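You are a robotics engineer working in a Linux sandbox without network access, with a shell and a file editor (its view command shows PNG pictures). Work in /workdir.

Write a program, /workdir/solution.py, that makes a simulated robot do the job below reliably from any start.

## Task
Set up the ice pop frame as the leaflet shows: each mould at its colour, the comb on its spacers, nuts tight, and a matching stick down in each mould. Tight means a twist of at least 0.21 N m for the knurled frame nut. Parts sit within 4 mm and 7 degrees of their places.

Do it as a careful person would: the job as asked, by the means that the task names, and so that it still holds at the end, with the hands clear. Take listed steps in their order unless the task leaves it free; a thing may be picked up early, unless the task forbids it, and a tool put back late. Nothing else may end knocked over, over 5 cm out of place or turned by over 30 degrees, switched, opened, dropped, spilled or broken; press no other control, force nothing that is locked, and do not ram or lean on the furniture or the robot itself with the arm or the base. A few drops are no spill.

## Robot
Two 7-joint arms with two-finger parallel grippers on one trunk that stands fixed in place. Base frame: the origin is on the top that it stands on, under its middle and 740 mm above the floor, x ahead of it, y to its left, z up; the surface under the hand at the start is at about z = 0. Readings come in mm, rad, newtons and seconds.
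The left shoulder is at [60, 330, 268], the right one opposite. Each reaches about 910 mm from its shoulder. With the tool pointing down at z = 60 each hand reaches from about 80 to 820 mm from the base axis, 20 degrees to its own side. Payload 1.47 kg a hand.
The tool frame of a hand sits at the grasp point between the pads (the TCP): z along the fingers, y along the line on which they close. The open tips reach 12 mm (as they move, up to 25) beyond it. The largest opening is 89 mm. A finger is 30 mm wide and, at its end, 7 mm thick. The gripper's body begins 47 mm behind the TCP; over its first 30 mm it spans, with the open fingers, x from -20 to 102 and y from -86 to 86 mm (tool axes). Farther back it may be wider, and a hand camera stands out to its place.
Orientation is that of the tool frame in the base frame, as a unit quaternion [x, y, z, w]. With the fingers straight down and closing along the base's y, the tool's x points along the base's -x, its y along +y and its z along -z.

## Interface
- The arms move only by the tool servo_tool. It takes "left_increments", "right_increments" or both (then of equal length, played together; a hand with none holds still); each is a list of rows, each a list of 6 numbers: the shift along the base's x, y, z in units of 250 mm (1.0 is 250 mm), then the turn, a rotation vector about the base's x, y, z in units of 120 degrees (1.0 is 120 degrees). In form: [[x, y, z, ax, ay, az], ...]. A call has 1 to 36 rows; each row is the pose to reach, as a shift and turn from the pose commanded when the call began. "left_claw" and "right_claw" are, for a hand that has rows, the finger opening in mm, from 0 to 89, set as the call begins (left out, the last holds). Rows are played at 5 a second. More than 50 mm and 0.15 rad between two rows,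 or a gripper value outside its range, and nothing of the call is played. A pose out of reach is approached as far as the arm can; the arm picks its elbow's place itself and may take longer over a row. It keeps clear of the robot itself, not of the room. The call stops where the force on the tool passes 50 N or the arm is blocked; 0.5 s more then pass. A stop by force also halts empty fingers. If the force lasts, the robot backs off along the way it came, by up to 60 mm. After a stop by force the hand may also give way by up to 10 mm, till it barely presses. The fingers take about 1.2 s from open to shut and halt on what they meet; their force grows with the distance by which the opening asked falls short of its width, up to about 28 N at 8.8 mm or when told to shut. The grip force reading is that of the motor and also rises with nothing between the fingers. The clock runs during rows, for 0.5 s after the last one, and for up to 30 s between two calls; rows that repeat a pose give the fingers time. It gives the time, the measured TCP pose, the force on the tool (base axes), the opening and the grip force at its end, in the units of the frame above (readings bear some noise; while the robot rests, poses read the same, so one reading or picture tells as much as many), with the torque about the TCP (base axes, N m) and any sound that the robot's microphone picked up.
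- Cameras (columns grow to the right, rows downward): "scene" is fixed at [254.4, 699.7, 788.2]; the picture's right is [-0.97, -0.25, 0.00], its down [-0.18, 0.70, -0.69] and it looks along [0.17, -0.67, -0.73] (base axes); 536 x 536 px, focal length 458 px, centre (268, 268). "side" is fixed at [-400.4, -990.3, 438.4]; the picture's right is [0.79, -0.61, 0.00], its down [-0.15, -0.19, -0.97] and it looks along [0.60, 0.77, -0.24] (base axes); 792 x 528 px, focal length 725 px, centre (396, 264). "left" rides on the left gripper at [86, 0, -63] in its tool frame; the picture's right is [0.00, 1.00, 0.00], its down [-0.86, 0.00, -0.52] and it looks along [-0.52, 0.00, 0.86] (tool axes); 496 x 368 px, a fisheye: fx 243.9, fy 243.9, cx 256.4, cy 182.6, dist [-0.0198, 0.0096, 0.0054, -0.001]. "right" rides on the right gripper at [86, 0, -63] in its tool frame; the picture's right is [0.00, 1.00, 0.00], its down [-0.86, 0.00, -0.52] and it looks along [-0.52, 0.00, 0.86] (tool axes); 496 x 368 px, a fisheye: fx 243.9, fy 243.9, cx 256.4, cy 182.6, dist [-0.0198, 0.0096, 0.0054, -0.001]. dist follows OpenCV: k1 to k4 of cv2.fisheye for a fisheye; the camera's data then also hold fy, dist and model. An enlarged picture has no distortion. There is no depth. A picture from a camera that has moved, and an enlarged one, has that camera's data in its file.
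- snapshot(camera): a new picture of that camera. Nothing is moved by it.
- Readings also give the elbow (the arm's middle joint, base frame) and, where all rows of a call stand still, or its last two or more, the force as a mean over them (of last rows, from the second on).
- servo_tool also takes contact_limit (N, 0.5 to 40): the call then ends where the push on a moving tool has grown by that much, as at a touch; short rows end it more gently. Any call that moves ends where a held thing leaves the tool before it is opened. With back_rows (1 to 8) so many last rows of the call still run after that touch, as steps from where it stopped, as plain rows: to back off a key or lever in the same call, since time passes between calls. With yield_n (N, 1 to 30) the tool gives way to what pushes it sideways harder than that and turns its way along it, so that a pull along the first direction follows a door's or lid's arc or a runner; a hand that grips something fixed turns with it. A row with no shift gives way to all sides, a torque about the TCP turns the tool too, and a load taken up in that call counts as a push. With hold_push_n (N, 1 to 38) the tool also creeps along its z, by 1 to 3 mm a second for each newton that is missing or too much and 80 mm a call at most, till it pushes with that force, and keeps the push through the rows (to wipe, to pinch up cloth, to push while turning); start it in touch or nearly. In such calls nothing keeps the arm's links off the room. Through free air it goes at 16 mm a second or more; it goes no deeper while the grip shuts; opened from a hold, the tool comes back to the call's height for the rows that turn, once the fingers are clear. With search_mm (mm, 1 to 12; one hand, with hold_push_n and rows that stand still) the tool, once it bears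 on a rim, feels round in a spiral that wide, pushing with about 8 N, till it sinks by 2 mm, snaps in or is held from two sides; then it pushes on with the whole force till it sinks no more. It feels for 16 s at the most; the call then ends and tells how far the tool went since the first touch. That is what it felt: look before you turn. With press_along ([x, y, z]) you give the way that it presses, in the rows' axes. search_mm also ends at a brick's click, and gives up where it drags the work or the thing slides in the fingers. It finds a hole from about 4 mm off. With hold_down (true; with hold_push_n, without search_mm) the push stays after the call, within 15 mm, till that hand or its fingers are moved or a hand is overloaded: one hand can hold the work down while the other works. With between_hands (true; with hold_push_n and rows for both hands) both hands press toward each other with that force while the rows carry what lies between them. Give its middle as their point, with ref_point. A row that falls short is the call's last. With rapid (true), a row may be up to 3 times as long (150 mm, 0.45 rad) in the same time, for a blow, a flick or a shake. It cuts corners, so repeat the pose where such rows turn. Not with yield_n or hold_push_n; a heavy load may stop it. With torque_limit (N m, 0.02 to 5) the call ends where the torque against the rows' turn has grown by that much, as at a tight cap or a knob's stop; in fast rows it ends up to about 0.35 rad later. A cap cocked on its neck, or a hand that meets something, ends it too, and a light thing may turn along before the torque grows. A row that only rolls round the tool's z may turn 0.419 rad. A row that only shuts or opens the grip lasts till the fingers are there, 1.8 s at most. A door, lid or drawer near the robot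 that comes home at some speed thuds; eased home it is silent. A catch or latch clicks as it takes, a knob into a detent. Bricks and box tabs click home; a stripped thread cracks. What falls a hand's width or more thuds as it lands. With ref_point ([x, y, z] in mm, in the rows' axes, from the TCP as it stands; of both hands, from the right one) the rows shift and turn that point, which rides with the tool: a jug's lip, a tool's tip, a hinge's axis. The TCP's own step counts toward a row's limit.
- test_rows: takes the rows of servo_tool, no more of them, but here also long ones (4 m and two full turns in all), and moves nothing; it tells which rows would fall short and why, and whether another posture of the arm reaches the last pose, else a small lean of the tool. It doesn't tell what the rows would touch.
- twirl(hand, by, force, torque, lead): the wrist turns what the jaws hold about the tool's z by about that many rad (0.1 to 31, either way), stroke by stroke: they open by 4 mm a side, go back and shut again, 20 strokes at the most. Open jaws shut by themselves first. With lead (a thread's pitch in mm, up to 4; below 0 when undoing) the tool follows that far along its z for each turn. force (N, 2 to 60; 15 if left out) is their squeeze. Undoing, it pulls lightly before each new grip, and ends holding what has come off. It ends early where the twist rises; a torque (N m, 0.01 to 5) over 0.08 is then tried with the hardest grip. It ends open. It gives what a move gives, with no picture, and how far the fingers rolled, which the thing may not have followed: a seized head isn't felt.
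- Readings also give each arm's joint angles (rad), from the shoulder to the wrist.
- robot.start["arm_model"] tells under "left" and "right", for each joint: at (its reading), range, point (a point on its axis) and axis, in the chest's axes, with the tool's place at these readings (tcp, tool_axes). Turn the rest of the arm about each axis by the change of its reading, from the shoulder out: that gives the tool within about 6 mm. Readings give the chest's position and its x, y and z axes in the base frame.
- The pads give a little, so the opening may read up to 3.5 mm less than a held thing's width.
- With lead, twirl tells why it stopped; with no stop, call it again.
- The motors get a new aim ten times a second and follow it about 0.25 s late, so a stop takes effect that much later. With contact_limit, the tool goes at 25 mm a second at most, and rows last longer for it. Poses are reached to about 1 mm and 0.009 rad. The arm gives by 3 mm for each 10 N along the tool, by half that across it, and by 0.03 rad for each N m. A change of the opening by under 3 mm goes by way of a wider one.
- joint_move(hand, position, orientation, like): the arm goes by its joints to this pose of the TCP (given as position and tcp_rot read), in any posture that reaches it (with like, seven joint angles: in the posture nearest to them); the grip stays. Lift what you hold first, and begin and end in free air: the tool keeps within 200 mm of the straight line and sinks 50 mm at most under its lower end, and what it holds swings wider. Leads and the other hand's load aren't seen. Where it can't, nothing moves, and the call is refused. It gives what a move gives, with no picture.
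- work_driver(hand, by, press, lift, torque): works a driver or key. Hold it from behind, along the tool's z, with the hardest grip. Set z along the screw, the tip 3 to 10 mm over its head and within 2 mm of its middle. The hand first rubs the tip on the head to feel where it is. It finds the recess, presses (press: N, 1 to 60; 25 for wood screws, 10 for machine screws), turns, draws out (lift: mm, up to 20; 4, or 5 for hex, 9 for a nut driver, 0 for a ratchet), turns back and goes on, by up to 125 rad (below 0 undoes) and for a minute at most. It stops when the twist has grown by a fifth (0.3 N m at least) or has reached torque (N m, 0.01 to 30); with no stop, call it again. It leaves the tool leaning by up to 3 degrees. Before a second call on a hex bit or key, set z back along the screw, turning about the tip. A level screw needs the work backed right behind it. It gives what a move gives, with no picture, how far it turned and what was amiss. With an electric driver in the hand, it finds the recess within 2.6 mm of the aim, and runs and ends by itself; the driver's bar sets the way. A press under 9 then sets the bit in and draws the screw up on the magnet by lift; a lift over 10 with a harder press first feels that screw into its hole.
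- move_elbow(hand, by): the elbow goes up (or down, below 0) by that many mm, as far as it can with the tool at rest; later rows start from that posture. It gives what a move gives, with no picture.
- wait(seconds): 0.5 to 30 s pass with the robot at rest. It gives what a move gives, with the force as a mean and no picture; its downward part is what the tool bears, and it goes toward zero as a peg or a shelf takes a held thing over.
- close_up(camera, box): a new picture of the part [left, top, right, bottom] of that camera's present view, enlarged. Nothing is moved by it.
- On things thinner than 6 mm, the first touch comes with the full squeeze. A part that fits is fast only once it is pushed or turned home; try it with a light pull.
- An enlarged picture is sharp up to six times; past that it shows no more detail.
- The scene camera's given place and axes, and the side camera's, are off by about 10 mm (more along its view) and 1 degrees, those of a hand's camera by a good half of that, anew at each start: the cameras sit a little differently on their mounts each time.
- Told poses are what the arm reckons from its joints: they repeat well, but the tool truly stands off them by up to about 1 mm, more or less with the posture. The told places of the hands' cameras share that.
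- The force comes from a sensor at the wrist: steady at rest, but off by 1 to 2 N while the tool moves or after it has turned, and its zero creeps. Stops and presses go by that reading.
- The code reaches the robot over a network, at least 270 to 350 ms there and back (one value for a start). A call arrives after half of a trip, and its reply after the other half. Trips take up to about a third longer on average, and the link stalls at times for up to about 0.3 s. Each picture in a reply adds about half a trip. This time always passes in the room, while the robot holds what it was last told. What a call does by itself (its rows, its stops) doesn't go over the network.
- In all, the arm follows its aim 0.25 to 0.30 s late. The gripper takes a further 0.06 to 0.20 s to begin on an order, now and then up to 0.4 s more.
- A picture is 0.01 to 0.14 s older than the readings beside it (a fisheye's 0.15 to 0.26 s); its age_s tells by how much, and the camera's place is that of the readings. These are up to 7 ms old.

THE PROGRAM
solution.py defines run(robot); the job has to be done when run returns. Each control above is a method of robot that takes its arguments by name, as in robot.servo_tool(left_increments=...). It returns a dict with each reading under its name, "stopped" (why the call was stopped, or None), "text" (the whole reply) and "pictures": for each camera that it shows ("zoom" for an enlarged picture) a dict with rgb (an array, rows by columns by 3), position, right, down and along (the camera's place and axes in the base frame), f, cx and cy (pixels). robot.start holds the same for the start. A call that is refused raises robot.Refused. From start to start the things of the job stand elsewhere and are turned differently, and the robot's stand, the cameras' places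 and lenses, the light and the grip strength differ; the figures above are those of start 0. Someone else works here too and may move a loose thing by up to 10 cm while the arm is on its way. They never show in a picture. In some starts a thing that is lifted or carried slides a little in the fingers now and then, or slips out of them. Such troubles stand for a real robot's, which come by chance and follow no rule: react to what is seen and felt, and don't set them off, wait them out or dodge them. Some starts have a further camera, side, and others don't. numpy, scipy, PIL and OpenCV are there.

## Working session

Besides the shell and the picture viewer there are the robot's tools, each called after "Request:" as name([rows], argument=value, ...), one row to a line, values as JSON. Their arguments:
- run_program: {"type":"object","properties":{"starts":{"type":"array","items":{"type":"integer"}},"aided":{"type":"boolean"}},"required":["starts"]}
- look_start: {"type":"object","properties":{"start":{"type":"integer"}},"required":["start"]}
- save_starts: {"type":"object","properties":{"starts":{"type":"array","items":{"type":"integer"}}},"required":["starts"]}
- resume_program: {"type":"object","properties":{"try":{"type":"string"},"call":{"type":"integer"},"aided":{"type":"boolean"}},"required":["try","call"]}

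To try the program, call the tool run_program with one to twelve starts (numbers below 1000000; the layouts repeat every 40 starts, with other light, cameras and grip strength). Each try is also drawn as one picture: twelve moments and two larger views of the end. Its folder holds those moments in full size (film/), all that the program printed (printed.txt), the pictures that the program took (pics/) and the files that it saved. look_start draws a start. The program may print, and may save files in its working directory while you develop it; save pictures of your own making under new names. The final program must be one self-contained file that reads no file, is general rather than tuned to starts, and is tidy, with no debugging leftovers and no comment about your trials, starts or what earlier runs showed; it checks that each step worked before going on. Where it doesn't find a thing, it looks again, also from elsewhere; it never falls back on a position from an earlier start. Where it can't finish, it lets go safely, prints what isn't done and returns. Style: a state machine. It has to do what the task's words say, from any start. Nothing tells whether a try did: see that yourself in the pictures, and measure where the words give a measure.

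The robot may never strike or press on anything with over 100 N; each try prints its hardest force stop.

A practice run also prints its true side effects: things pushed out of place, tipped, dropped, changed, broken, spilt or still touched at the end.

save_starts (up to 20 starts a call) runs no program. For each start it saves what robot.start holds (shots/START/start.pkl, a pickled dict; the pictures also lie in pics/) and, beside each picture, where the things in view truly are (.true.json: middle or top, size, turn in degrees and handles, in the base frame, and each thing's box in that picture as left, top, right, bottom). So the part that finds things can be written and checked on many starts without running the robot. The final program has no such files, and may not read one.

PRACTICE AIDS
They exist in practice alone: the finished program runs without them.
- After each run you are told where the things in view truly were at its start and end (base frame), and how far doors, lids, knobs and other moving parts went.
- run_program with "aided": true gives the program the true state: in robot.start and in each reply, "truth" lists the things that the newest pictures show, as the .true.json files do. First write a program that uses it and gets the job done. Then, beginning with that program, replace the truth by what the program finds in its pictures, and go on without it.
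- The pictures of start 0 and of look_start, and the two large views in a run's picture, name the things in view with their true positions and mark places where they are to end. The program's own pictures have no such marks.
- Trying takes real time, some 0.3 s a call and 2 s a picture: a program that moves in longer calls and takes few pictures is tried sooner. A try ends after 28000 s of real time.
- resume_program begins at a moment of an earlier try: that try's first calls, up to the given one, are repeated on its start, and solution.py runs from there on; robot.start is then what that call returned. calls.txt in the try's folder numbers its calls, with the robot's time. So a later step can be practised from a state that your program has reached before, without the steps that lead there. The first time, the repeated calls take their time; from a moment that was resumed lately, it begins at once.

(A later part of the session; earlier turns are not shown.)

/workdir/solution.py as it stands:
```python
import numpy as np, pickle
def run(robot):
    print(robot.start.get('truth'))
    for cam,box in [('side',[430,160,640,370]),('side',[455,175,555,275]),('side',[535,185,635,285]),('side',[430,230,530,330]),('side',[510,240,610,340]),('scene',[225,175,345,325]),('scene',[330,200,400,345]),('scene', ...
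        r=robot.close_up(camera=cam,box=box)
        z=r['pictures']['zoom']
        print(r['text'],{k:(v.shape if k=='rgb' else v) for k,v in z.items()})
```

Request:
run_program(starts=[0], aided=true)

```text
start 0: the program ran to its end; ended at 6 s after 11 calls; force stops 0; side effects: none; picture: runs/003_start0/film.png
truly, at the start (base frame, mm): ice pop frame middle [396.0, -80.0, 65.0], turned -102.0 degrees; orange pop mould middle [505.0, 233.0, 42.0], turned 9.0 degrees; pink pop mould middle [317.0, 175.0, 50.0], turned -90.0 degrees; green pop mould middle [283.0, 400.0, 13.0], turned -83.0 degrees; orange pop mould middle [317.0, 235.0, 50.0], turned -90.0 degrees; green pop mould middle [403.0, 175.0, 50.0], turned -90.0 degrees; pink pop mould middle [587.0, 281.0, 42.0], turned 158.0 degrees; orange pop stick middle [356.0, -421.0, 62.0], turned -96.0 degrees; pink pop stick middle [421.0, -380.0, 62.0], turned -96.0 degrees; green pop stick middle [416.0, -428.0, 62.0], turned -96.0 degrees; orange pop stick middle [427.0, -332.0, 62.0], turned -96.0 degrees; green pop stick middle [367.0, -326.0, 62.0], turned -96.0 degrees; pink pop stick middle [362.0, -374.0, 62.0], turned -96.0 degrees; stick comb middle [203.0, -82.0, 6.0], turned -86.0 degrees; spacer middle [230.0, 174.0, 11.0], turned -50.0 degrees; spacer middle [274.0, -171.0, 11.0], turned -34.0 degrees
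truly, at the end (base frame, mm): ice pop frame middle [396.0, -80.0, 65.0], turned -102.0 degrees; orange pop mould middle [505.0, 233.0, 42.0], turned 9.0 degrees; pink pop mould middle [317.0, 175.0, 50.0], turned -90.0 degrees; green pop mould middle [283.0, 400.0, 13.0], turned -83.0 degrees; orange pop mould middle [317.0, 235.0, 50.0], turned -90.0 degrees; green pop mould middle [403.0, 175.0, 50.0], turned -90.0 degrees; pink pop mould middle [587.0, 281.0, 42.0], turned 158.0 degrees; orange pop stick middle [356.0, -421.0, 62.0], turned -96.0 degrees; pink pop stick middle [421.0, -380.0, 62.0], turned -96.0 degrees; green pop stick middle [416.0, -428.0, 62.0], turned -96.0 degrees; orange pop stick middle [427.0, -332.0, 62.0], turned -96.0 degrees; green pop stick middle [367.0, -326.0, 62.0], turned -96.0 degrees; pink pop stick middle [362.0, -374.0, 62.0], turned -96.0 degrees; stick comb middle [203.0, -82.0, 6.0], turned -86.0 degrees; spacer middle [230.0, 174.0, 11.0], turned -50.0 degrees; spacer middle [274.0, -171.0, 11.0], turned -34.0 degrees
0.2392]), 'f': 3829.8, 'cx': -601.9, 'cy': 417.1, 'age_s': 0.094, 'rgb': (528, 792, 3)}
5.28 times; it has an f, cx and cy of its own {'position': array([-400.4, -990.3,  438.4]), 'right': array([ 0.7888, -0.6146,  0.    ]), 'down': array([-0.147 , -0.1887, -0.971 ]), 'along': array([ 0.5968,  0.7659, -0.2392]), 'f': 3829.8, 'cx': -47.5, 'cy': 179.5, 'age_s': 0.117, 'rgb': (528, 792, 3)}
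5.28 times; it has an f, cx and cy of its own {'position': array([-400.4, -990.3,  438.4]), 'right': array([ 0.7888, -0.6146,  0.    ]), 'down': array([-0.147 , -0.1887, -0.971 ]), 'along': array([ 0.5968,  0.7659, -0.2392]), 'f': 3829.8, 'cx': -469.9, 'cy': 126.7, 'age_s': 0.108, 'rgb': (528, 792, 3)}
3.57 times; it has an f, cx and cy of its own {'position': array([254.4, 699.7, 788.2]), 'right': array([-0.9685, -0.249 ,  0.    ]), 'down': array([-0.181 ,  0.7039, -0.6868]), 'along': array([ 0.171 , -0.6652, -0.7268]), 'f': 1637.5, 'cx': 207.3, 'cy': 332.3, 'age_s': 0.1, 'rgb': (536, 536, 3)}
3.70 times; it has an f, cx and cy of its own {'position': array([254.4, 699.7, 788.2]), 'right': array([-0.9685, -0.249 ,  0.    ]), 'down': array([-0.181 ,  0.7039, -0.6868]), 'along': array([ 0.171 , -0.6652, -0.7268]), 'f': 1694.0, 'cx': -90.6, 'cy': 251.4, 'age_s': 0.12, 'rgb': (536, 536, 3)}
8.25 times; it has an f, cx and cy of its own {'position': array([254.4, 699.7, 788.2]), 'right': array([-0.9685, -0.249 ,  0.    ]), 'down': array([-0.181 ,  0.7039, -0.6868]), 'along': array([ 0.171 , -0.6652, -0.7268]), 'f': 3778.9, 'cx': -449.4, 'cy': -635.0, 'age_s': 0.11, 'rgb': (536, 536, 3)}
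7.66 times; it has an f, cx and cy of its own {'position': array([254.4, 699.7, 788.2]), 'right': array([-0.9685, -0.249 ,  0.    ]), 'down': array([-0.181 ,  0.7039, -0.6868]), 'along': array([ 0.171 , -0.6652, -0.7268]), 'f': 3509.0, 'cx': 99.5, 'cy': -1240.5, 'age_s': 0.124, 'rgb': (536, 536, 3)}
4.29 times; it has an f, cx and cy of its own {'position': array([254.4, 699.7, 788.2]), 'right': array([-0.9685, -0.249 ,  0.    ]), 'down': array([-0.181 ,  0.7039, -0.6868]), 'along': array([ 0.171 , -0.6652, -0.7268]), 'f': 1965.0, 'cx': 270.1, 'cy': -137.2, 'age_s': 0.114, 'rgb': (536, 536, 3)}
4.06 times; it has an f, cx and cy of its own {'position': array([-400.4, -990.3,  438.4]), 'right': array([ 0.7888, -0.6146,  0.    ]), 'down': array([-0.147 , -0.1887, -0.971 ]), 'along': array([ 0.5968,  0.7659, -0.2392]), 'f': 2946.0, 'cx': -331.0, 'cy': -146.2, 'age_s': 0.096, 'rgb': (528, 792, 3)}
```

```bash
cd /workdir; ls runs/003_start0 runs/003_start0/pics runs/003_start0/film; head -c 1500 runs/003_start0/printed.txt; cat runs/003_start0/calls.txt | head -3
cat > mont.py <<'E'
import sys
from PIL import Image
def mont(files,out,cols=3,scale=1.0):
    ims=[Image.open(f).convert('RGB') if isinstance(f,str) else Image.fromarray(f) for f in files]
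    ims=[i.resize((int(i.width*scale),int(i.height*scale)),Image.LANCZOS) for i in ims]
    w=max(i.width for i in ims);h=max(i.height for i in ims)
    W=Image.new('RGB',(w*min(cols,len(ims)),h*((len(ims)+cols-1)//cols)))
    for k,i in enumerate(ims): W.paste(i,(w*(k%cols),h*(k//cols)))
    W.save(out)
if __name__=='__main__': mont(sys.argv[4:],sys.argv[1],int(sys.argv[2]),float(sys.argv[3]))
E
python3 mont.py v/a.png 2 1 runs/003_start0/pics/00[1-5]*zoom.png;python3 mont.py v/b.png 3 1 runs/003_start0/pics/00[6-9]*zoom.png runs/003_start0/pics/010*zoom.png
```

```text
runs/003_start0:
calls.txt
film
film.png
pics
printed.txt
solution.py

runs/003_start0/film:
00_0s.png
01_0s.png
02_0s.png
03_5s.png
04_5s.png
05_5s.png
06_5s.png
07_5s.png
08_5s.png
09_6s.png
10_6s.png
11_6s.png

runs/003_start0/pics:
000_left.json
000_left.png
000_right.json
000_right.png
000_scene.json
000_scene.png
000_side.json
000_side.png
001_zoom.json
001_zoom.png
002_zoom.json
002_zoom.png
003_zoom.json
003_zoom.png
004_zoom.json
004_zoom.png
005_zoom.json
005_zoom.png
006_zoom.json
006_zoom.png
007_zoom.json
007_zoom.png
008_zoom.json
008_zoom.png
009_zoom.json
009_zoom.png
010_zoom.json
010_zoom.png
011_zoom.json
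011_zoom.png
[{'name': 'ice pop frame', 'centre': [396.0, -80.0, 65.0], 'size': [372.0, 92.0, 130.0], 'yaw': -102.0, 'tilt': 0, 'foot_top_z': [0.0, 130.0]}, {'name': 'orange pop mould', 'centre': [505.0, 233.0, 42.0], 'size': [32.0, 56.0, 84.0], 'yaw': 9.0, 'tilt': 0, 'foot_top_z': [0.0, 84.0]}, {'name': 'pink pop mould', 'centre': [317.0, 175.0, 50.0], 'size': [32.0, 56.0, 84.0], 'yaw': -90.0, 'tilt': 0, 'foot_top_z': [8.0, 92.0]}, {'name': 'green pop mould', 'centre': [283.0, 400.0, 13.0], 'size': [32.0, 56.0, 84.0], 'yaw': -83.0, 'tilt': 85, 'foot_top_z': [-6.0, 33.0]}, {'name': 'orange pop mould', 'centre': [317.0, 235.0, 50.0], 'size': [32.0, 56.0, 84.0], 'yaw': -90.0, 'tilt': 0, 'foot_top_z': [8.0, 92.0]}, {'name': 'green pop mould', 'centre': [403.0, 175.0, 50.0], 'size': [32.0, 56.0, 84.0], 'yaw': -90.0, 'tilt': 0, 'foot_top_z': [8.0, 92.0]}, {'name': 'pink pop mould', 'centre': [587.0, 281.0, 42.0], 'size': [32.0, 56.0, 84.0], 'yaw': 158.0, 'tilt': 0, 'foot_top_z': [0.0, 84.0]}, {'name': 'orange pop stick', 'centre': [356.0, -421.0, 62.0], 'size': [12.0, 16.0, 116.0], 'yaw': -96.0, 'tilt': 0, 'foot_top_z': [4.0, 120.0]}, {'name': 'pink pop stick', 'centre': [421.0, -380.0, 62.0], 'size': [12.0, 16.0, 116.0], 'yaw': -96.0, 'tilt': 0, 'foot_top_z': [4.0, 120.0]}, {'name': 'green pop stick', 'centre': [416.0, -428.0, 62.0], 'size': [12.0, 16.0, 116.0], 'yaw': -96.0, 'tilt': 0, 'foot_top_z': [4.0, 120.0]}, {'name': 'orange pop stick', 'centre': [427.0, -332.0, 62.0], 'size': [12.0, 11 0.2 s close_up
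2 0.7 s close_up
3 1.2 s close_up
```

View /workdir/v/a.png

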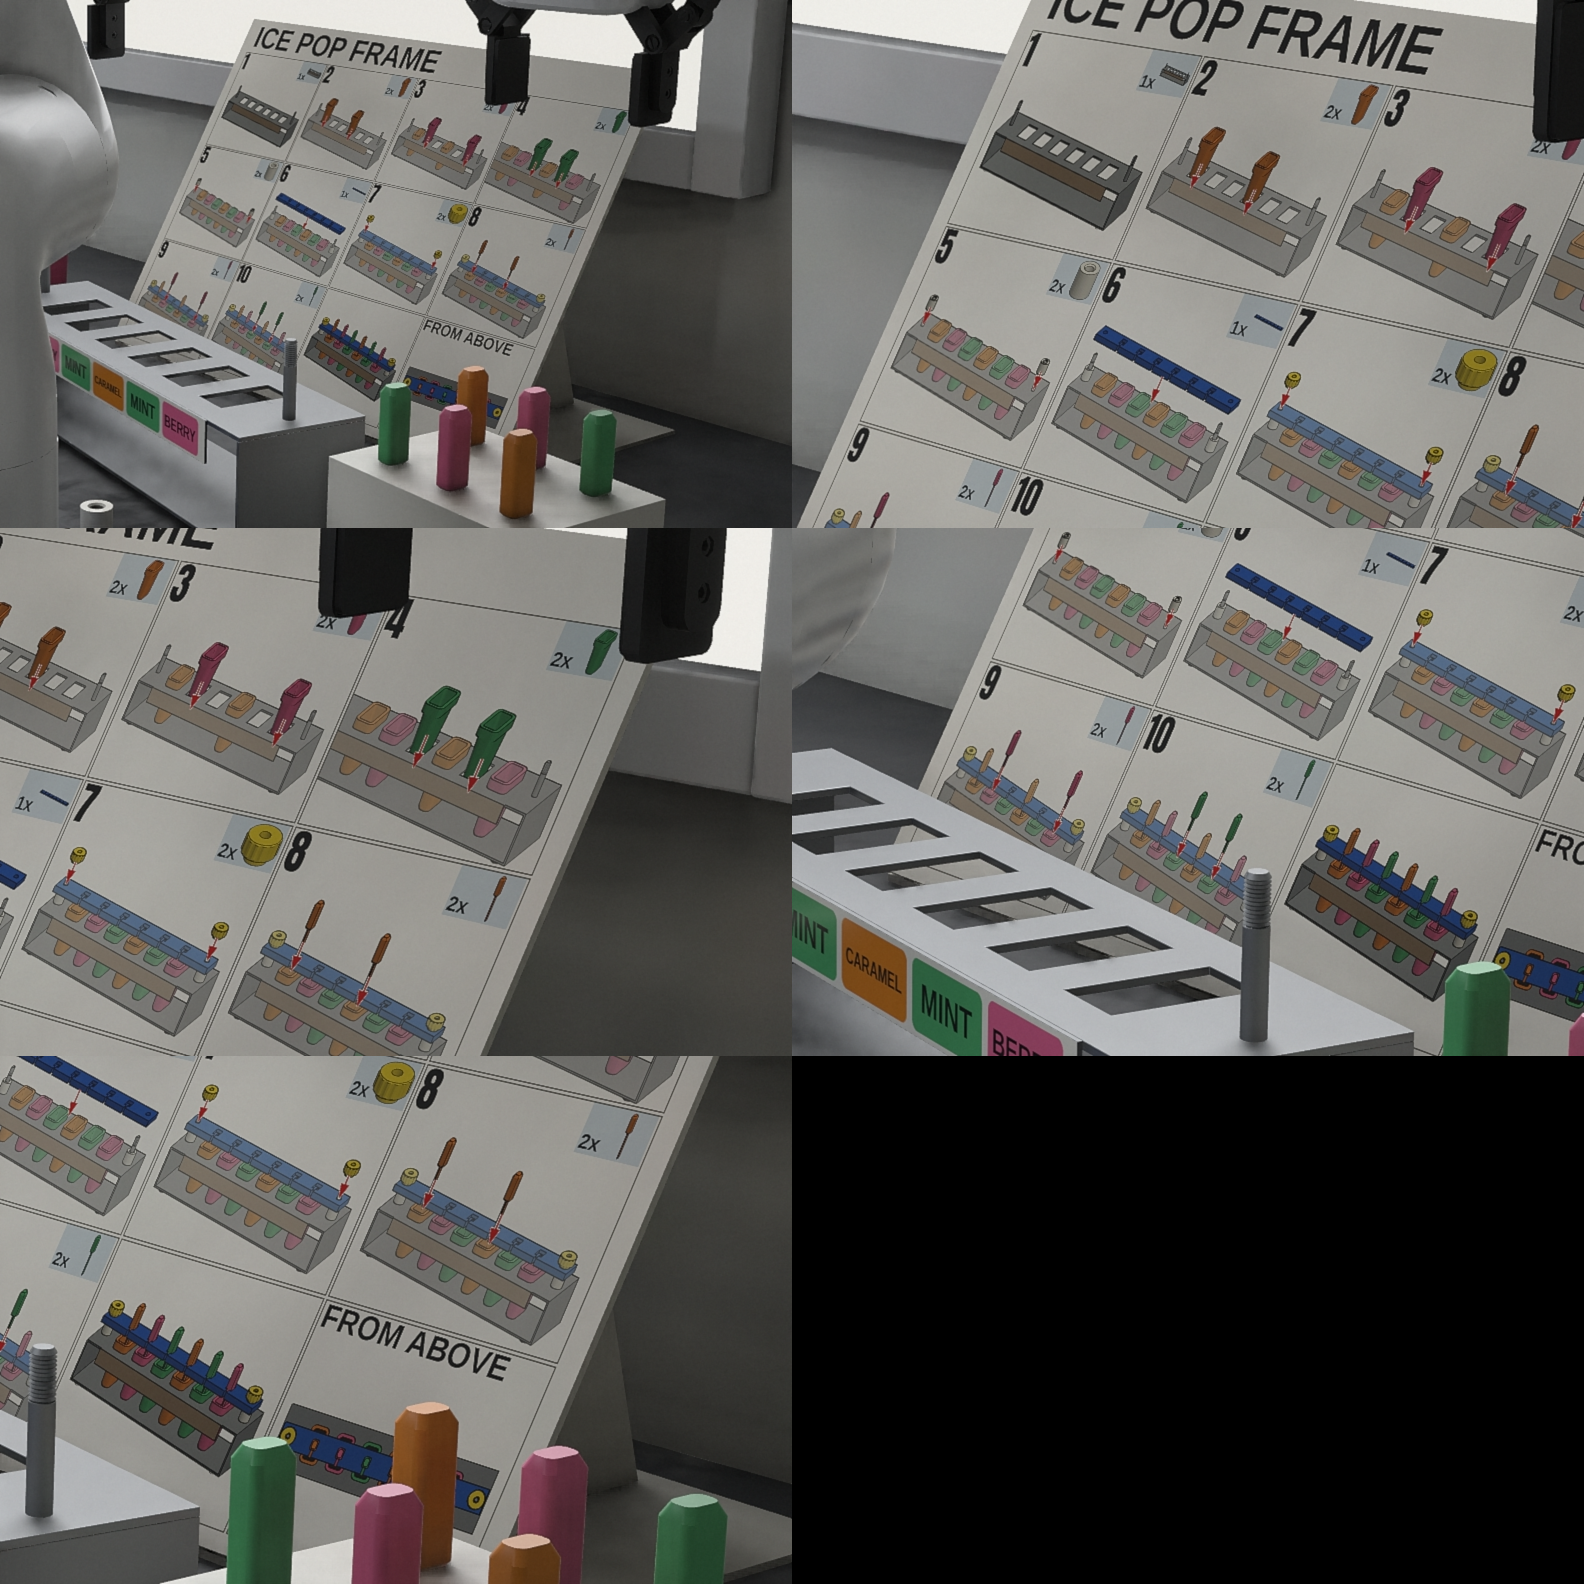

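View /workdir/v/b.png

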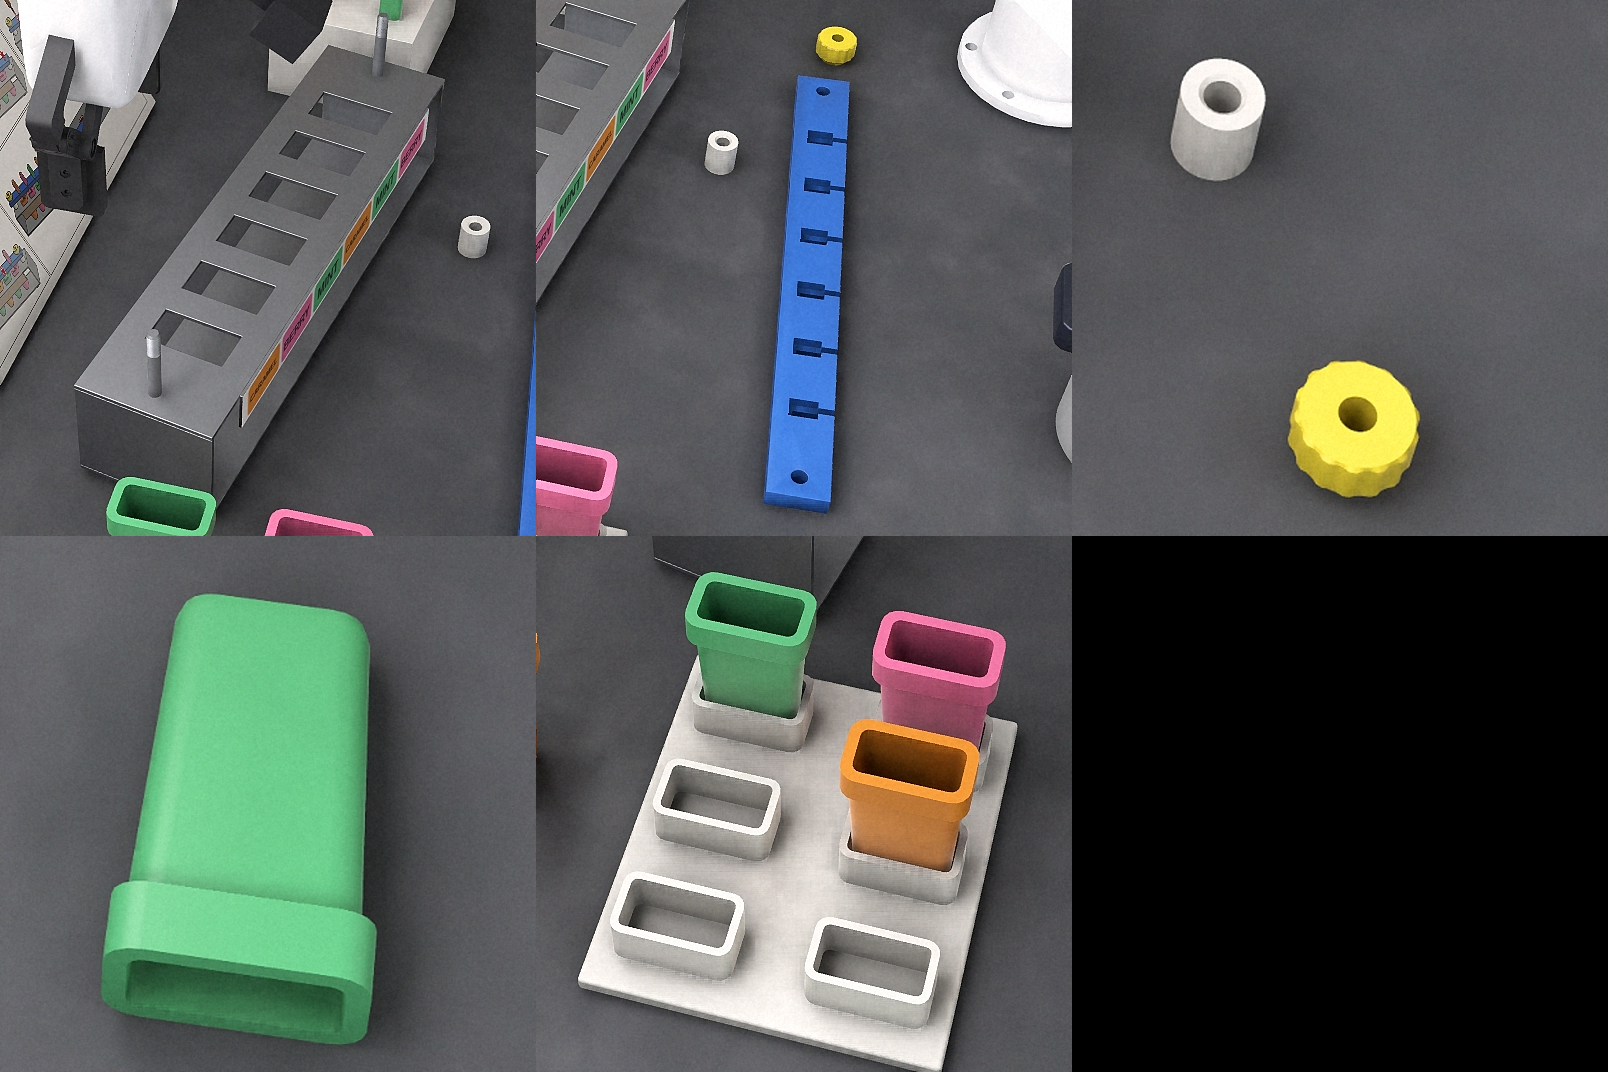

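```bash
cd /workdir; mkdir -p exp; cat > exp/base.py <<'E'
import numpy as np, pickle, time, os
from scipy.spatial.transform import Rotation as Rot
def Rz(a): return Rot.from_rotvec([0,0,a]).as_matrix()
def Ry(a): return Rot.from_rotvec([0,a,0]).as_matrix()
def Rx(a): return Rot.from_rotvec([a,0,0]).as_matrix()
D=np.pi/180
def down(yaw,pitch=0):  # yaw: heading of tool x
    return Rz(yaw)@np.diag([1.,-1,-1])@Ry(pitch)
CAM=np.array([86,0,-63.]); AL=np.array([-.5166,0,.8563])
class Bot:
    def __init__(s,robot): s.r=robot; s.last=dict(robot.start); s.log=[]
    def call(s,name,**k):
        t=time.time(); r=getattr(s.r,name)(**k); s.dt=time.time()-t
        s.last.update({a:b for a,b in r.items()}); return r
    def pose(s,h): return np.array(s.last[h+'_position']),Rot.from_quat(s.last[h+'_tcp_rot']).as_matrix()
    def go(s,h,p=None,R=None,claw=None,step=45,hold=0,quiet=False,**k):
        p0,R0=s.pose(h); p=p0 if p is None else np.array(p,float); R=R0 if R is None else R
        w=Rot.from_matrix(R@R0.T).as_rotvec(); n=int(max(1,np.ceil(np.linalg.norm(p-p0)/step),np.ceil(np.linalg.norm(w)/.14)))
        rows=[list(map(float,np.r_[(p-p0)/250,w/(120*D)]*min(1,(i+1)/n))) for i in range(n+hold)]
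        a={h+'_increments':rows}
        if claw is not None: a[h+'_claw']=claw
        t0=s.last['t'];r=s.call('servo_tool',**a,**k); p1,R1=s.pose(h)
        if not quiet: print(h,'n',n,'real %.1f sim %.1f'%(s.dt,r['t']-t0),'err',(p1-p).round(1),(Rot.from_matrix(R1@R.T).as_rotvec()/D).round(2),'q',r[h+'_joint angles'],r['stopped'],list(r.get('pictures',{})))
        return r
    def look(s,h,target,dist,yaw,pitch=0,**k):
        R=down(yaw*D,pitch*D); p=np.array(target)-R@(CAM+AL*dist); return s.go(h,p,R,**k)
    def pic(s,h,box=None,tag=''):
        r=s.call('snapshot',camera=h) if box is None else s.call('close_up',camera=h,box=box)
        P=dict(r['pictures'][h if box is None else 'zoom']); P['hand']=h;P['tag']=tag;P['box']=box
        P['read']={a:b for a,b in s.last.items() if a not in('pictures','arm_model')}
        s.log.append(P); return r
    def save(s): pickle.dump(s.log,open('log.pkl','wb'))
E
cat exp/base.py - > solution.py <<'E'
def run(robot):
    b=Bot(robot); print(os.getcwd(),os.listdir('.'),[a for a in dir(robot) if a[0]!='_'])
    h='left'
    r=b.go('right',[300,-480,300]); print(r['text'])
    F=[396,-80,80]
    r=b.look(h,F,300,168,10);r=b.pic(h);print(b.dt,r['text'],list(r));r=b.pic(h,[0,0,496,368]);print(b.dt,r['text'],{k:v for k,v in r['pictures']['zoom'].items() if k!='rgb'})
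    for box in ([124,92,372,276],[0,92,248,276],[248,92,496,276]):
        r=b.pic(h,box);print(b.dt,r['text'],{k:v for k,v in r['pictures']['zoom'].items() if k!='rgb'})
    for yaw,pitch in((120,15),(70,25),(40,31)):
        b.look(h,F,300,yaw,pitch);b.pic(h);b.pic(h,[124,92,372,276])
    print(b.call('test_rows',left_increments=[[-1.5,0,0,0,0,0],[2,0,0,0,0,0]]))
    b.save()
E
```

```text
(no output)
```

Request:
run_program(starts=[0])

```text
start 0: the program ran to its end; ended at 15 s after 17 calls; force stops 0; side effects: none; picture: runs/004_start0/film.png
truly, at the start (base frame, mm): ice pop frame middle [396.0, -80.0, 65.0], turned -102.0 degrees; orange pop mould middle [505.0, 233.0, 42.0], turned 9.0 degrees; pink pop mould middle [317.0, 175.0, 50.0], turned -90.0 degrees; green pop mould middle [283.0, 400.0, 13.0], turned -83.0 degrees; orange pop mould middle [317.0, 235.0, 50.0], turned -90.0 degrees; green pop mould middle [403.0, 175.0, 50.0], turned -90.0 degrees; pink pop mould middle [587.0, 281.0, 42.0], turned 158.0 degrees; orange pop stick middle [356.0, -421.0, 62.0], turned -96.0 degrees; pink pop stick middle [421.0, -380.0, 62.0], turned -96.0 degrees; green pop stick middle [416.0, -428.0, 62.0], turned -96.0 degrees; orange pop stick middle [427.0, -332.0, 62.0], turned -96.0 degrees; green pop stick middle [367.0, -326.0, 62.0], turned -96.0 degrees; pink pop stick middle [362.0, -374.0, 62.0], turned -96.0 degrees; stick comb middle [203.0, -82.0, 6.0], turned -86.0 degrees; spacer middle [230.0, 174.0, 11.0], turned -50.0 degrees; spacer middle [274.0, -171.0, 11.0], turned -34.0 degrees
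truly, at the end (base frame, mm): ice pop frame middle [396.0, -80.0, 65.0], turned -102.0 degrees; orange pop mould middle [505.0, 233.0, 42.0], turned 9.0 degrees; pink pop mould middle [317.0, 175.0, 50.0], turned -90.0 degrees; green pop mould middle [283.0, 400.0, 13.0], turned -83.0 degrees; orange pop mould middle [317.0, 235.0, 50.0], turned -90.0 degrees; green pop mould middle [403.0, 175.0, 50.0], turned -90.0 degrees; pink pop mould middle [587.0, 281.0, 42.0], turned 158.0 degrees; orange pop stick middle [356.0, -421.0, 62.0], turned -96.0 degrees; pink pop stick middle [421.0, -380.0, 62.0], turned -96.0 degrees; green pop stick middle [416.0, -428.0, 62.0], turned -96.0 degrees; orange pop stick middle [427.0, -332.0, 62.0], turned -96.0 degrees; green pop stick middle [367.0, -326.0, 62.0], turned -96.0 degrees; pink pop stick middle [362.0, -374.0, 62.0], turned -96.0 degrees; stick comb middle [203.0, -82.0, 6.0], turned -86.0 degrees; spacer middle [230.0, 174.0, 11.0], turned -50.0 degrees; spacer middle [274.0, -171.0, 11.0], turned -34.0 degrees
nt: [-0.02, 0.0, -0.01]
right_gripper_width: 88.7
right_gripper_force: 0.1
right_joint angles: [-1.023, -0.731, 0.33, 2.417, 0.223, 1.431, 2.34]
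right_elbow: [-7.9, -185.9, 518.9]
right joints allow a turn about the tool's z of: [1.92, -6.283]
chest position: [-0.0, 0.2, 267.8]
chest axes: [[1.0, -0.0001, 0.0], [0.0001, 1.0, 0.0], [0.0, 0.0, 1.0]]
left n 5 real 1.7 sim 1.9 err [-0.2 -0.5  1.1] [ 0.2  -0.1  -0.12] q [0.672, 0.209, 0.236, 1.609, 0.059, 1.464, -2.459] None []
1.4216153621673584 taken ['stopped', 'text', 'taken', 'pictures']
1.24650239944458 0.47 times; it has an f, cx and cy of its own {'position': array([290.3, -57.7, 360.5]), 'right': array([2.114e-01, 9.774e-01, 1.000e-04]), 'down': array([ 0.9114, -0.1971,  0.3613]), 'along': array([ 0.3532, -0.0763, -0.9325]), 'f': 115.6, 'cx': 247.8, 'cy': 247.8, 'age_s': 0.173}
1.1455175876617432 1.71 times; it has an f, cx and cy of its own {'position': array([290.3, -57.7, 360.6]), 'right': array([2.114e-01, 9.774e-01, 1.000e-04]), 'down': array([ 0.9113, -0.1971,  0.3614]), 'along': array([ 0.3532, -0.0763, -0.9324]), 'f': 416.0, 'cx': 268.3, 'cy': 244.7, 'age_s': 0.183}
1.6100327968597412 0.72 times; it has an f, cx and cy of its own {'position': array([290.3, -57.7, 360.5]), 'right': array([2.114e-01, 9.774e-01, 1.000e-04]), 'down': array([ 0.9114, -0.1971,  0.3614]), 'along': array([ 0.3532, -0.0763, -0.9324]), 'f': 175.5, 'cx': 376.1, 'cy': 119.5, 'age_s': 0.183}
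1.2257325649261475 1.20 times; it has an f, cx and cy of its own {'position': array([290.3, -57.7, 360.5]), 'right': array([2.115e-01, 9.774e-01, 1.000e-04]), 'down': array([ 0.9114, -0.1972,  0.3614]), 'along': array([ 0.3532, -0.0763, -0.9324]), 'f': 292.9, 'cx': 10.5, 'cy': 244.5, 'age_s': 0.174}
left n 6 real 1.8 sim 4.7 err [ 0.1  1.1 -1.5] [-0.01 -0.01  0.19] q [0.251, 0.494, 0.89, 1.37, -0.358, 1.714, -3.06] None []
left n 7 real 1.6 sim 2.8 err [ 0.  17.6 -1. ] [-5.13  0.09 25.45] q [0.33, 1.328, 2.061, 1.141, -1.517, 2.461, -3.06] None []
left n 8 real 1.0 sim 2.1 err [24.4 25.3  2.2] [-10.76   3.62  55.15] q [0.332, 1.325, 2.058, 1.14, -1.517, 2.463, -3.06] None []
{'stopped': None, 'text': 'left hand would fall short: row 1, 2 (row 1: the arm would meet the other arm; short by 91.0 mm and 0.0 rad; no clear posture reaches the last pose from here)', 'left hand would fall short': 'row 1, 2 (row 1: the arm would meet the other arm; short by 91.0 mm and 0.0 rad; no clear posture reaches the last pose from here)', 'pictures': {}}
```

```bash
cd /workdir; d=$(ls -d runs/*|tail -1); ls $d; cat $d/printed.txt
```

```text
calls.txt
film
film.png
log.pkl
pics
printed.txt
solution.py
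/workdir/runs/004_start0 ['.link', 'solution.py', 'printed.txt', 'pics'] ['Refused', 'start']
right n 5 real 1.9 sim 1.9 err [-0.3 -0.2 -0.2] [-0.   -0.11 -0.  ] q [-1.023, -0.731, 0.33, 2.417, 0.223, 1.431, 2.34] None []
t: 1.9
left_position: [454.0, 89.1, 274.5]
left_tcp_rot: [0.0, 1.0, 0.0, 0.0]
left_wrist_force: [0.0, -0.1, 0.1]
left_moment: [0.02, 0.01, -0.01]
left_gripper_width: 88.7
left_gripper_force: 0.1
left_joint angles: [0.499, -0.052, 0.049, 1.965, 0.002, 1.229, -2.595]
left_elbow: [91.1, 309.9, 563.0]
right_position: [299.7, -480.2, 299.8]
right_tcp_rot: [0.002, 1.0, 0.001, 0.001]
right_wrist_force: [0.1, 0.2, 0.3]
right_moment: [-0.02, 0.0, -0.01]
right_gripper_width: 88.7
right_gripper_force: 0.1
right_joint angles: [-1.023, -0.731, 0.33, 2.417, 0.223, 1.431, 2.34]
right_elbow: [-7.9, -185.9, 518.9]
right joints allow a turn about the tool's z of: [1.92, -6.283]
chest position: [-0.0, 0.2, 267.8]
chest axes: [[1.0, -0.0001, 0.0], [0.0001, 1.0, 0.0], [0.0, 0.0, 1.0]]
left n 5 real 1.7 sim 1.9 err [-0.2 -0.5  1.1] [ 0.2  -0.1  -0.12] q [0.672, 0.209, 0.236, 1.609, 0.059, 1.464, -2.459] None []
1.4216153621673584 taken ['stopped', 'text', 'taken', 'pictures']
1.24650239944458 0.47 times; it has an f, cx and cy of its own {'position': array([290.3, -57.7, 360.5]), 'right': array([2.114e-01, 9.774e-01, 1.000e-04]), 'down': array([ 0.9114, -0.1971,  0.3613]), 'along': array([ 0.3532, -0.0763, -0.9325]), 'f': 115.6, 'cx': 247.8, 'cy': 247.8, 'age_s': 0.173}
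1.1455175876617432 1.71 times; it has an f, cx and cy of its own {'position': array([290.3, -57.7, 360.6]), 'right': array([2.114e-01, 9.774e-01, 1.000e-04]), 'down': array([ 0.9113, -0.1971,  0.3614]), 'along': array([ 0.3532, -0.0763, -0.9324]), 'f': 416.0, 'cx': 268.3, 'cy': 244.7, 'age_s': 0.183}
1.6100327968597412 0.72 times; it has an f, cx and cy of its own {'position': array([290.3, -57.7, 360.5]), 'right': array([2.114e-01, 9.774e-01, 1.000e-04]), 'down': array([ 0.9114, -0.1971,  0.3614]), 'along': array([ 0.3532, -0.0763, -0.9324]), 'f': 175.5, 'cx': 376.1, 'cy': 119.5, 'age_s': 0.183}
1.2257325649261475 1.20 times; it has an f, cx and cy of its own {'position': array([290.3, -57.7, 360.5]), 'right': array([2.115e-01, 9.774e-01, 1.000e-04]), 'down': array([ 0.9114, -0.1972,  0.3614]), 'along': array([ 0.3532, -0.0763, -0.9324]), 'f': 292.9, 'cx': 10.5, 'cy': 244.5, 'age_s': 0.174}
left n 6 real 1.8 sim 4.7 err [ 0.1  1.1 -1.5] [-0.01 -0.01  0.19] q [0.251, 0.494, 0.89, 1.37, -0.358, 1.714, -3.06] None []
left n 7 real 1.6 sim 2.8 err [ 0.  17.6 -1. ] [-5.13  0.09 25.45] q [0.33, 1.328, 2.061, 1.141, -1.517, 2.461, -3.06] None []
left n 8 real 1.0 sim 2.1 err [24.4 25.3  2.2] [-10.76   3.62  55.15] q [0.332, 1.325, 2.058, 1.14, -1.517, 2.463, -3.06] None []
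{'stopped': None, 'text': 'left hand would fall short: row 1, 2 (row 1: the arm would meet the other arm; short by 91.0 mm and 0.0 rad; no clear posture reaches the last pose from here)', 'left hand would fall short': 'row 1, 2 (row 1: the arm would meet the other arm; short by 91.0 mm and 0.0 rad; no clear posture reaches the last pose from here)', 'pictures': {}}
```

```bash
cd /workdir; d=$(ls -d runs/*|tail -1); ls $d/pics/*.png | tr '\n' ' '; python3 mont.py v/a.png 3 1 $(ls $d/pics/*.png | grep -v 000_ | head -6)
```

```text
runs/004_start0/pics/000_left.png runs/004_start0/pics/000_right.png runs/004_start0/pics/000_scene.png runs/004_start0/pics/000_side.png runs/004_start0/pics/003_left.png runs/004_start0/pics/004_zoom.png runs/004_start0/pics/005_zoom.png runs/004_start0/pics/007_zoom.png runs/004_start0/pics/008_zoom.png runs/004_start0/pics/010_left.png runs/004_start0/pics/011_zoom.png runs/004_start0/pics/014_left.png runs/004_start0/pics/015_zoom.png runs/004_start0/pics/017_left.png runs/004_start0/pics/018_zoom.png 
```

View /workdir/v/a.png

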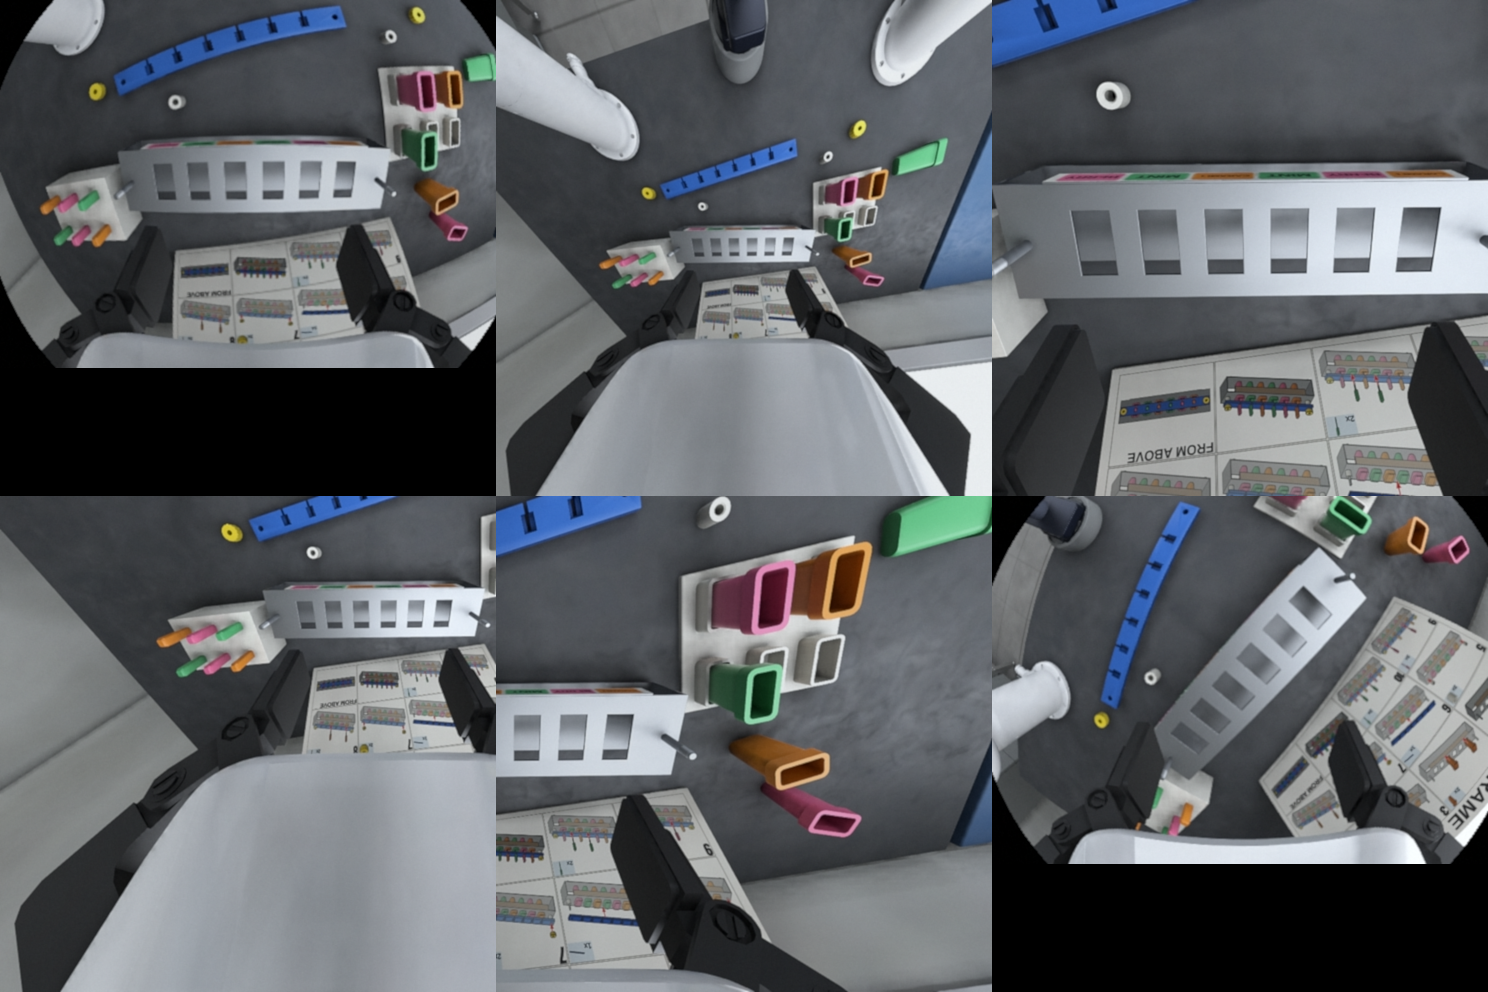

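```bash
cd /workdir; cat > exp/kin.py <<'E'
def skew(a): return np.array([[0,-a[2],a[1]],[a[2],0,-a[0]],[-a[1],a[0],0]])
class Kin:
    def __init__(s,start,h):
        m=start['arm_model'][h]; c=np.array(start['chest position']); s.at=np.array(m['at']); s.rng=np.array(m['range'])
        s.P=np.array(m['point'])+c; s.A=np.array(m['axis']); s.A/=np.linalg.norm(s.A,axis=1)[:,None]; s.tcp=np.array(m['tcp'])+c
        s.R0=Rot.from_matrix(np.array(m['tool_axes']).T).as_matrix(); s.K=[skew(a) for a in s.A]; s.sg=s.A[0,2]
    def fk(s,q):
        R=np.eye(3);t=np.zeros(3);P=[];A=[]
        for i in range(7):
            p=R@s.P[i]+t;P.append(p);A.append(R@s.A[i]);d=q[i]-s.at[i];K=s.K[i]
            R=R@(np.eye(3)+np.sin(d)*K+(1-np.cos(d))*K@K);t=p-R@s.P[i]
        return R@s.tcp+t,R@s.R0,np.array(P),np.array(A)
    def ik(s,p,R,q=None,w=np.array([1,1,0,1,1,1,1.])):
        if q is None:
            az=np.arctan2(*(p-s.P[0])[1::-1]); q=np.array([az*s.sg,0,0,1.3,0,1.3,0]); R1=s.fk(q)[1]; E=R1.T@R; q[6]=s.sg*np.arctan2(E[1,0]-E[0,1],E[0,0]+E[1,1])
        q=np.array(q,float)
        for it in range(60):
            p1,R1,P,A=s.fk(q);e=np.r_[(p-p1)/300,Rot.from_matrix(R@R1.T).as_rotvec()]
            if np.abs(e).max()<1e-4: break
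            J=np.r_[np.cross(A,p1-P).T/300,A.T]*w;d=w*(J.T@np.linalg.solve(J@J.T+1e-3*np.eye(6),e));q+=d*min(1,.4/np.abs(d).max())
        return q
def jm(b,h,p,R,quiet=False):
    k=Kin(b.r.start,h);p=np.array(p,float);q=k.ik(p,R);t0=b.last['t']
    try: r=b.call('joint_move',hand=h,position=p.tolist(),orientation=Rot.from_matrix(R).as_quat().tolist(),like=q.tolist())
    except b.r.Refused as e: print('refused',p.round(),q.round(2),e);return False
    p1,R1=b.pose(h)
    if not quiet: print('jm real %.1f sim %.1f'%(b.dt,r['t']-t0),(p1-p).round(1),(Rot.from_matrix(R1@R.T).as_rotvec()/D).round(2),q.round(2),r[h+'_joint angles'],r['stopped'],'fk',(k.fk(r[h+'_joint angles'])[0]-p1).round(1))
    return True
def jlook(b,h,target,dist,yaw,pitch,**k):
    R=down(yaw*D,pitch*D); return jm(b,h,np.array(target)-R@(CAM+AL*dist),R,**k)
def zbox(z,c=(256.4,182.6)):
    a=np.arctan(248/(244*z))*244
    return [int(c[0]-a),int(c[1]-a),int(c[0]+a),int(c[1]+a)]
E
cat exp/base.py exp/kin.py - > solution.py <<'E'
def run(robot):
    b=Bot(robot); h='left'
    jm(b,'right',[200,-520,330],down(90*D))
    jm(b,h,[400,250,300],down(-90*D))
    for p,y in(([400,-100,250],-90),([400,250,300],-90),([200,560,250],0),([400,250,300],-90),([150,100,250],-30),([400,250,300],-90),([400,250,300],40),([400,250,300],-90)):
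        b.go(h,p,down(y*D))
    b.go(h,hold=10)
    F=[396,-80,80]
    for yaw,pitch in((168,0),(225,20),(-75,15),(-12,31),(60,10)):
        jlook(b,h,F,300,yaw,pitch);b.pic(h,zbox(1.4),'frame')
    for tag,T,z in(('stud',[430,82,105],5),('slot',[415,10,80],3),('mould',[505,233,50],3),('lying',[283,400,13],3),('spacer',[230,174,11],6),('comb',[193,65,6],4)):
      for yaw,pitch in(((-60,31),(30,0),(-90,0)) if tag in('lying','spacer','comb') else ((-90,31),(180,-10),(80,-5))):
        if jlook(b,h,T,210,yaw,pitch,quiet=True): b.pic(h,zbox(z),tag)
    jm(b,h,[420,480,150],down(0))
    b.go(h,[420,480,35])
    for w in(89,60,36,20,10,0):
        b.go(h,[420,480,29],claw=w,hold=4,quiet=True)
        r=b.go(h,[420,480,5],contact_limit=3,step=1.0,quiet=True)
        print(w,r['left_gripper_width'],r['left_gripper_force'],r['left_position'],r['left_wrist_force'],r['stopped'])
    print(r['text'])
    b.go(h,[420,480,250])
    b.save()
E
```

```text
(no output)
```

Request:
run_program(starts=[0])

```text
start 0: the program ran to its end; ended at 166 s after 70 calls; force stops 0; side effects: none; picture: runs/005_start0/film.png
truly, at the start (base frame, mm): ice pop frame middle [396.0, -80.0, 65.0], turned -102.0 degrees; orange pop mould middle [505.0, 233.0, 42.0], turned 9.0 degrees; pink pop mould middle [317.0, 175.0, 50.0], turned -90.0 degrees; green pop mould middle [283.0, 400.0, 13.0], turned -83.0 degrees; orange pop mould middle [317.0, 235.0, 50.0], turned -90.0 degrees; green pop mould middle [403.0, 175.0, 50.0], turned -90.0 degrees; pink pop mould middle [587.0, 281.0, 42.0], turned 158.0 degrees; orange pop stick middle [356.0, -421.0, 62.0], turned -96.0 degrees; pink pop stick middle [421.0, -380.0, 62.0], turned -96.0 degrees; green pop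 stick middle [416.0, -428.0, 62.0], turned -96.0 degrees; orange pop stick middle [427.0, -332.0, 62.0], turned -96.0 degrees; green pop stick middle [367.0, -326.0, 62.0], turned -96.0 degrees; pink pop stick middle [362.0, -374.0, 62.0], turned -96.0 degrees; stick comb middle [203.0, -82.0, 6.0], turned -86.0 degrees; spacer middle [230.0, 174.0, 11.0], turned -50.0 degrees; spacer middle [274.0, -171.0, 11.0], turned -34.0 degrees
truly, at the end (base frame, mm): ice pop frame middle [396.0, -80.0, 65.0], turned -102.0 degrees; orange pop mould middle [505.0, 233.0, 42.0], turned 9.0 degrees; pink pop mould middle [317.0, 175.0, 50.0], turned -90.0 degrees; green pop mould middle [283.0, 400.0, 13.0], turned -83.0 degrees; orange pop mould middle [317.0, 235.0, 50.0], turned -90.0 degrees; green pop mould middle [403.0, 175.0, 50.0], turned -90.0 degrees; pink pop mould middle [587.0, 281.0, 42.0], turned 158.0 degrees; orange pop stick middle [356.0, -421.0, 62.0], turned -96.0 degrees; pink pop stick middle [421.0, -380.0, 62.0], turned -96.0 degrees; green pop stick middle [416.0, -428.0, 62.0], turned -96.0 degrees; orange pop stick middle [427.0, -332.0, 62.0], turned -96.0 degrees; green pop stick middle [367.0, -326.0, 62.0], turned -96.0 degrees; pink pop stick middle [362.0, -374.0, 62.0], turned -96.0 degrees; stick comb middle [203.0, -82.0, 6.0], turned -86.0 degrees; spacer middle [230.0, 174.0, 11.0], turned -50.0 degrees; spacer middle [274.0, -171.0, 11.0], turned -34.0 degrees
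85, -0.394] None fk [0.2 0.2 0.3]
left n 3 real 1.4 sim 1.5 err [-0.5 -0.2  0.4] [0. 0. 0.] q [-0.384, 0.127, -0.01, 2.539, -0.002, 0.482, -0.396] None []
89 88.7 0.0 [420.4, 480.4, 12.0] [-0.4, -0.1, 0.4] stopped in row 21 (left hand): the force on the tool changed by as much as was asked; the commanded pose now lies on the row's line, as far along as the tool got
60 59.8 0.1 [420.2, 480.3, 21.0] [-0.1, 0.2, 0.2] stopped in row 10 (left hand): the force on the tool changed by as much as was asked; the commanded pose now lies on the row's line, as far along as the tool got
36 36.0 0.1 [419.8, 479.8, 24.2] [-0.2, 0.0, 0.1] stopped in row 7 (left hand): the force on the tool changed by as much as was asked; the commanded pose now lies on the row's line, as far along as the tool got
20 20.1 0.0 [419.8, 479.9, 24.9] [0.1, 0.1, 0.6] stopped in row 6 (left hand): the force on the tool changed by as much as was asked; the commanded pose now lies on the row's line, as far along as the tool got
10 9.9 0.0 [419.9, 480.0, 24.9] [-0.4, 0.0, 0.8] stopped in row 7 (left hand): the force on the tool changed by as much as was asked; the commanded pose now lies on the row's line, as far along as the tool got
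0 0.0 22.6 [420.4, 479.9, 24.0] [0.0, -0.1, 0.5] stopped in row 7 (left hand): the force on the tool changed by as much as was asked; the commanded pose now lies on the row's line, as far along as the tool got
t: 163.7
left_position: [420.4, 479.9, 24.0]
left_tcp_rot: [1.0, 0.002, 0.001, -0.001]
left_wrist_force: [0.0, -0.1, 0.5]
left_moment: [0.0, 0.02, 0.01]
left_gripper_width: 0.0
left_gripper_force: 22.6
left_joint angles: [-0.379, 0.162, -0.014, 2.545, 0.005, 0.433, -0.393]
left_elbow: [152.0, 366.8, 548.9]
right_position: [199.9, -520.1, 330.0]
right_tcp_rot: [0.708, 0.706, -0.001, -0.001]
right_wrist_force: [0.1, 0.3, 0.2]
right_moment: [-0.08, 0.04, 0.03]
right_gripper_width: 88.7
right_gripper_force: 0.2
right_joint angles: [-0.855, -0.841, -0.049, 2.421, -0.037, 1.562, -2.457]
right_elbow: [-62.0, -193.0, 502.0]
left joints allow a turn about the tool's z of: [2.793, -4.189]
chest position: [-0.0, 0.2, 267.8]
chest axes: [[1.0, 0.0, 0.0], [0.0, 1.0, 0.0], [0.0, 0.0, 1.0]]
stopped in row 7 (left hand): the force on the tool changed by as much as was asked; the commanded pose now lies on the row's line, as far along as the tool got
left n 6 real 2.3 sim 2.1 err [-0.1 -0.1  0.7] [ 0.   -0.23 -0.  ] q [-0.367, -0.286, -0.026, 2.271, -0.009, 1.15, -0.384] None []
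```

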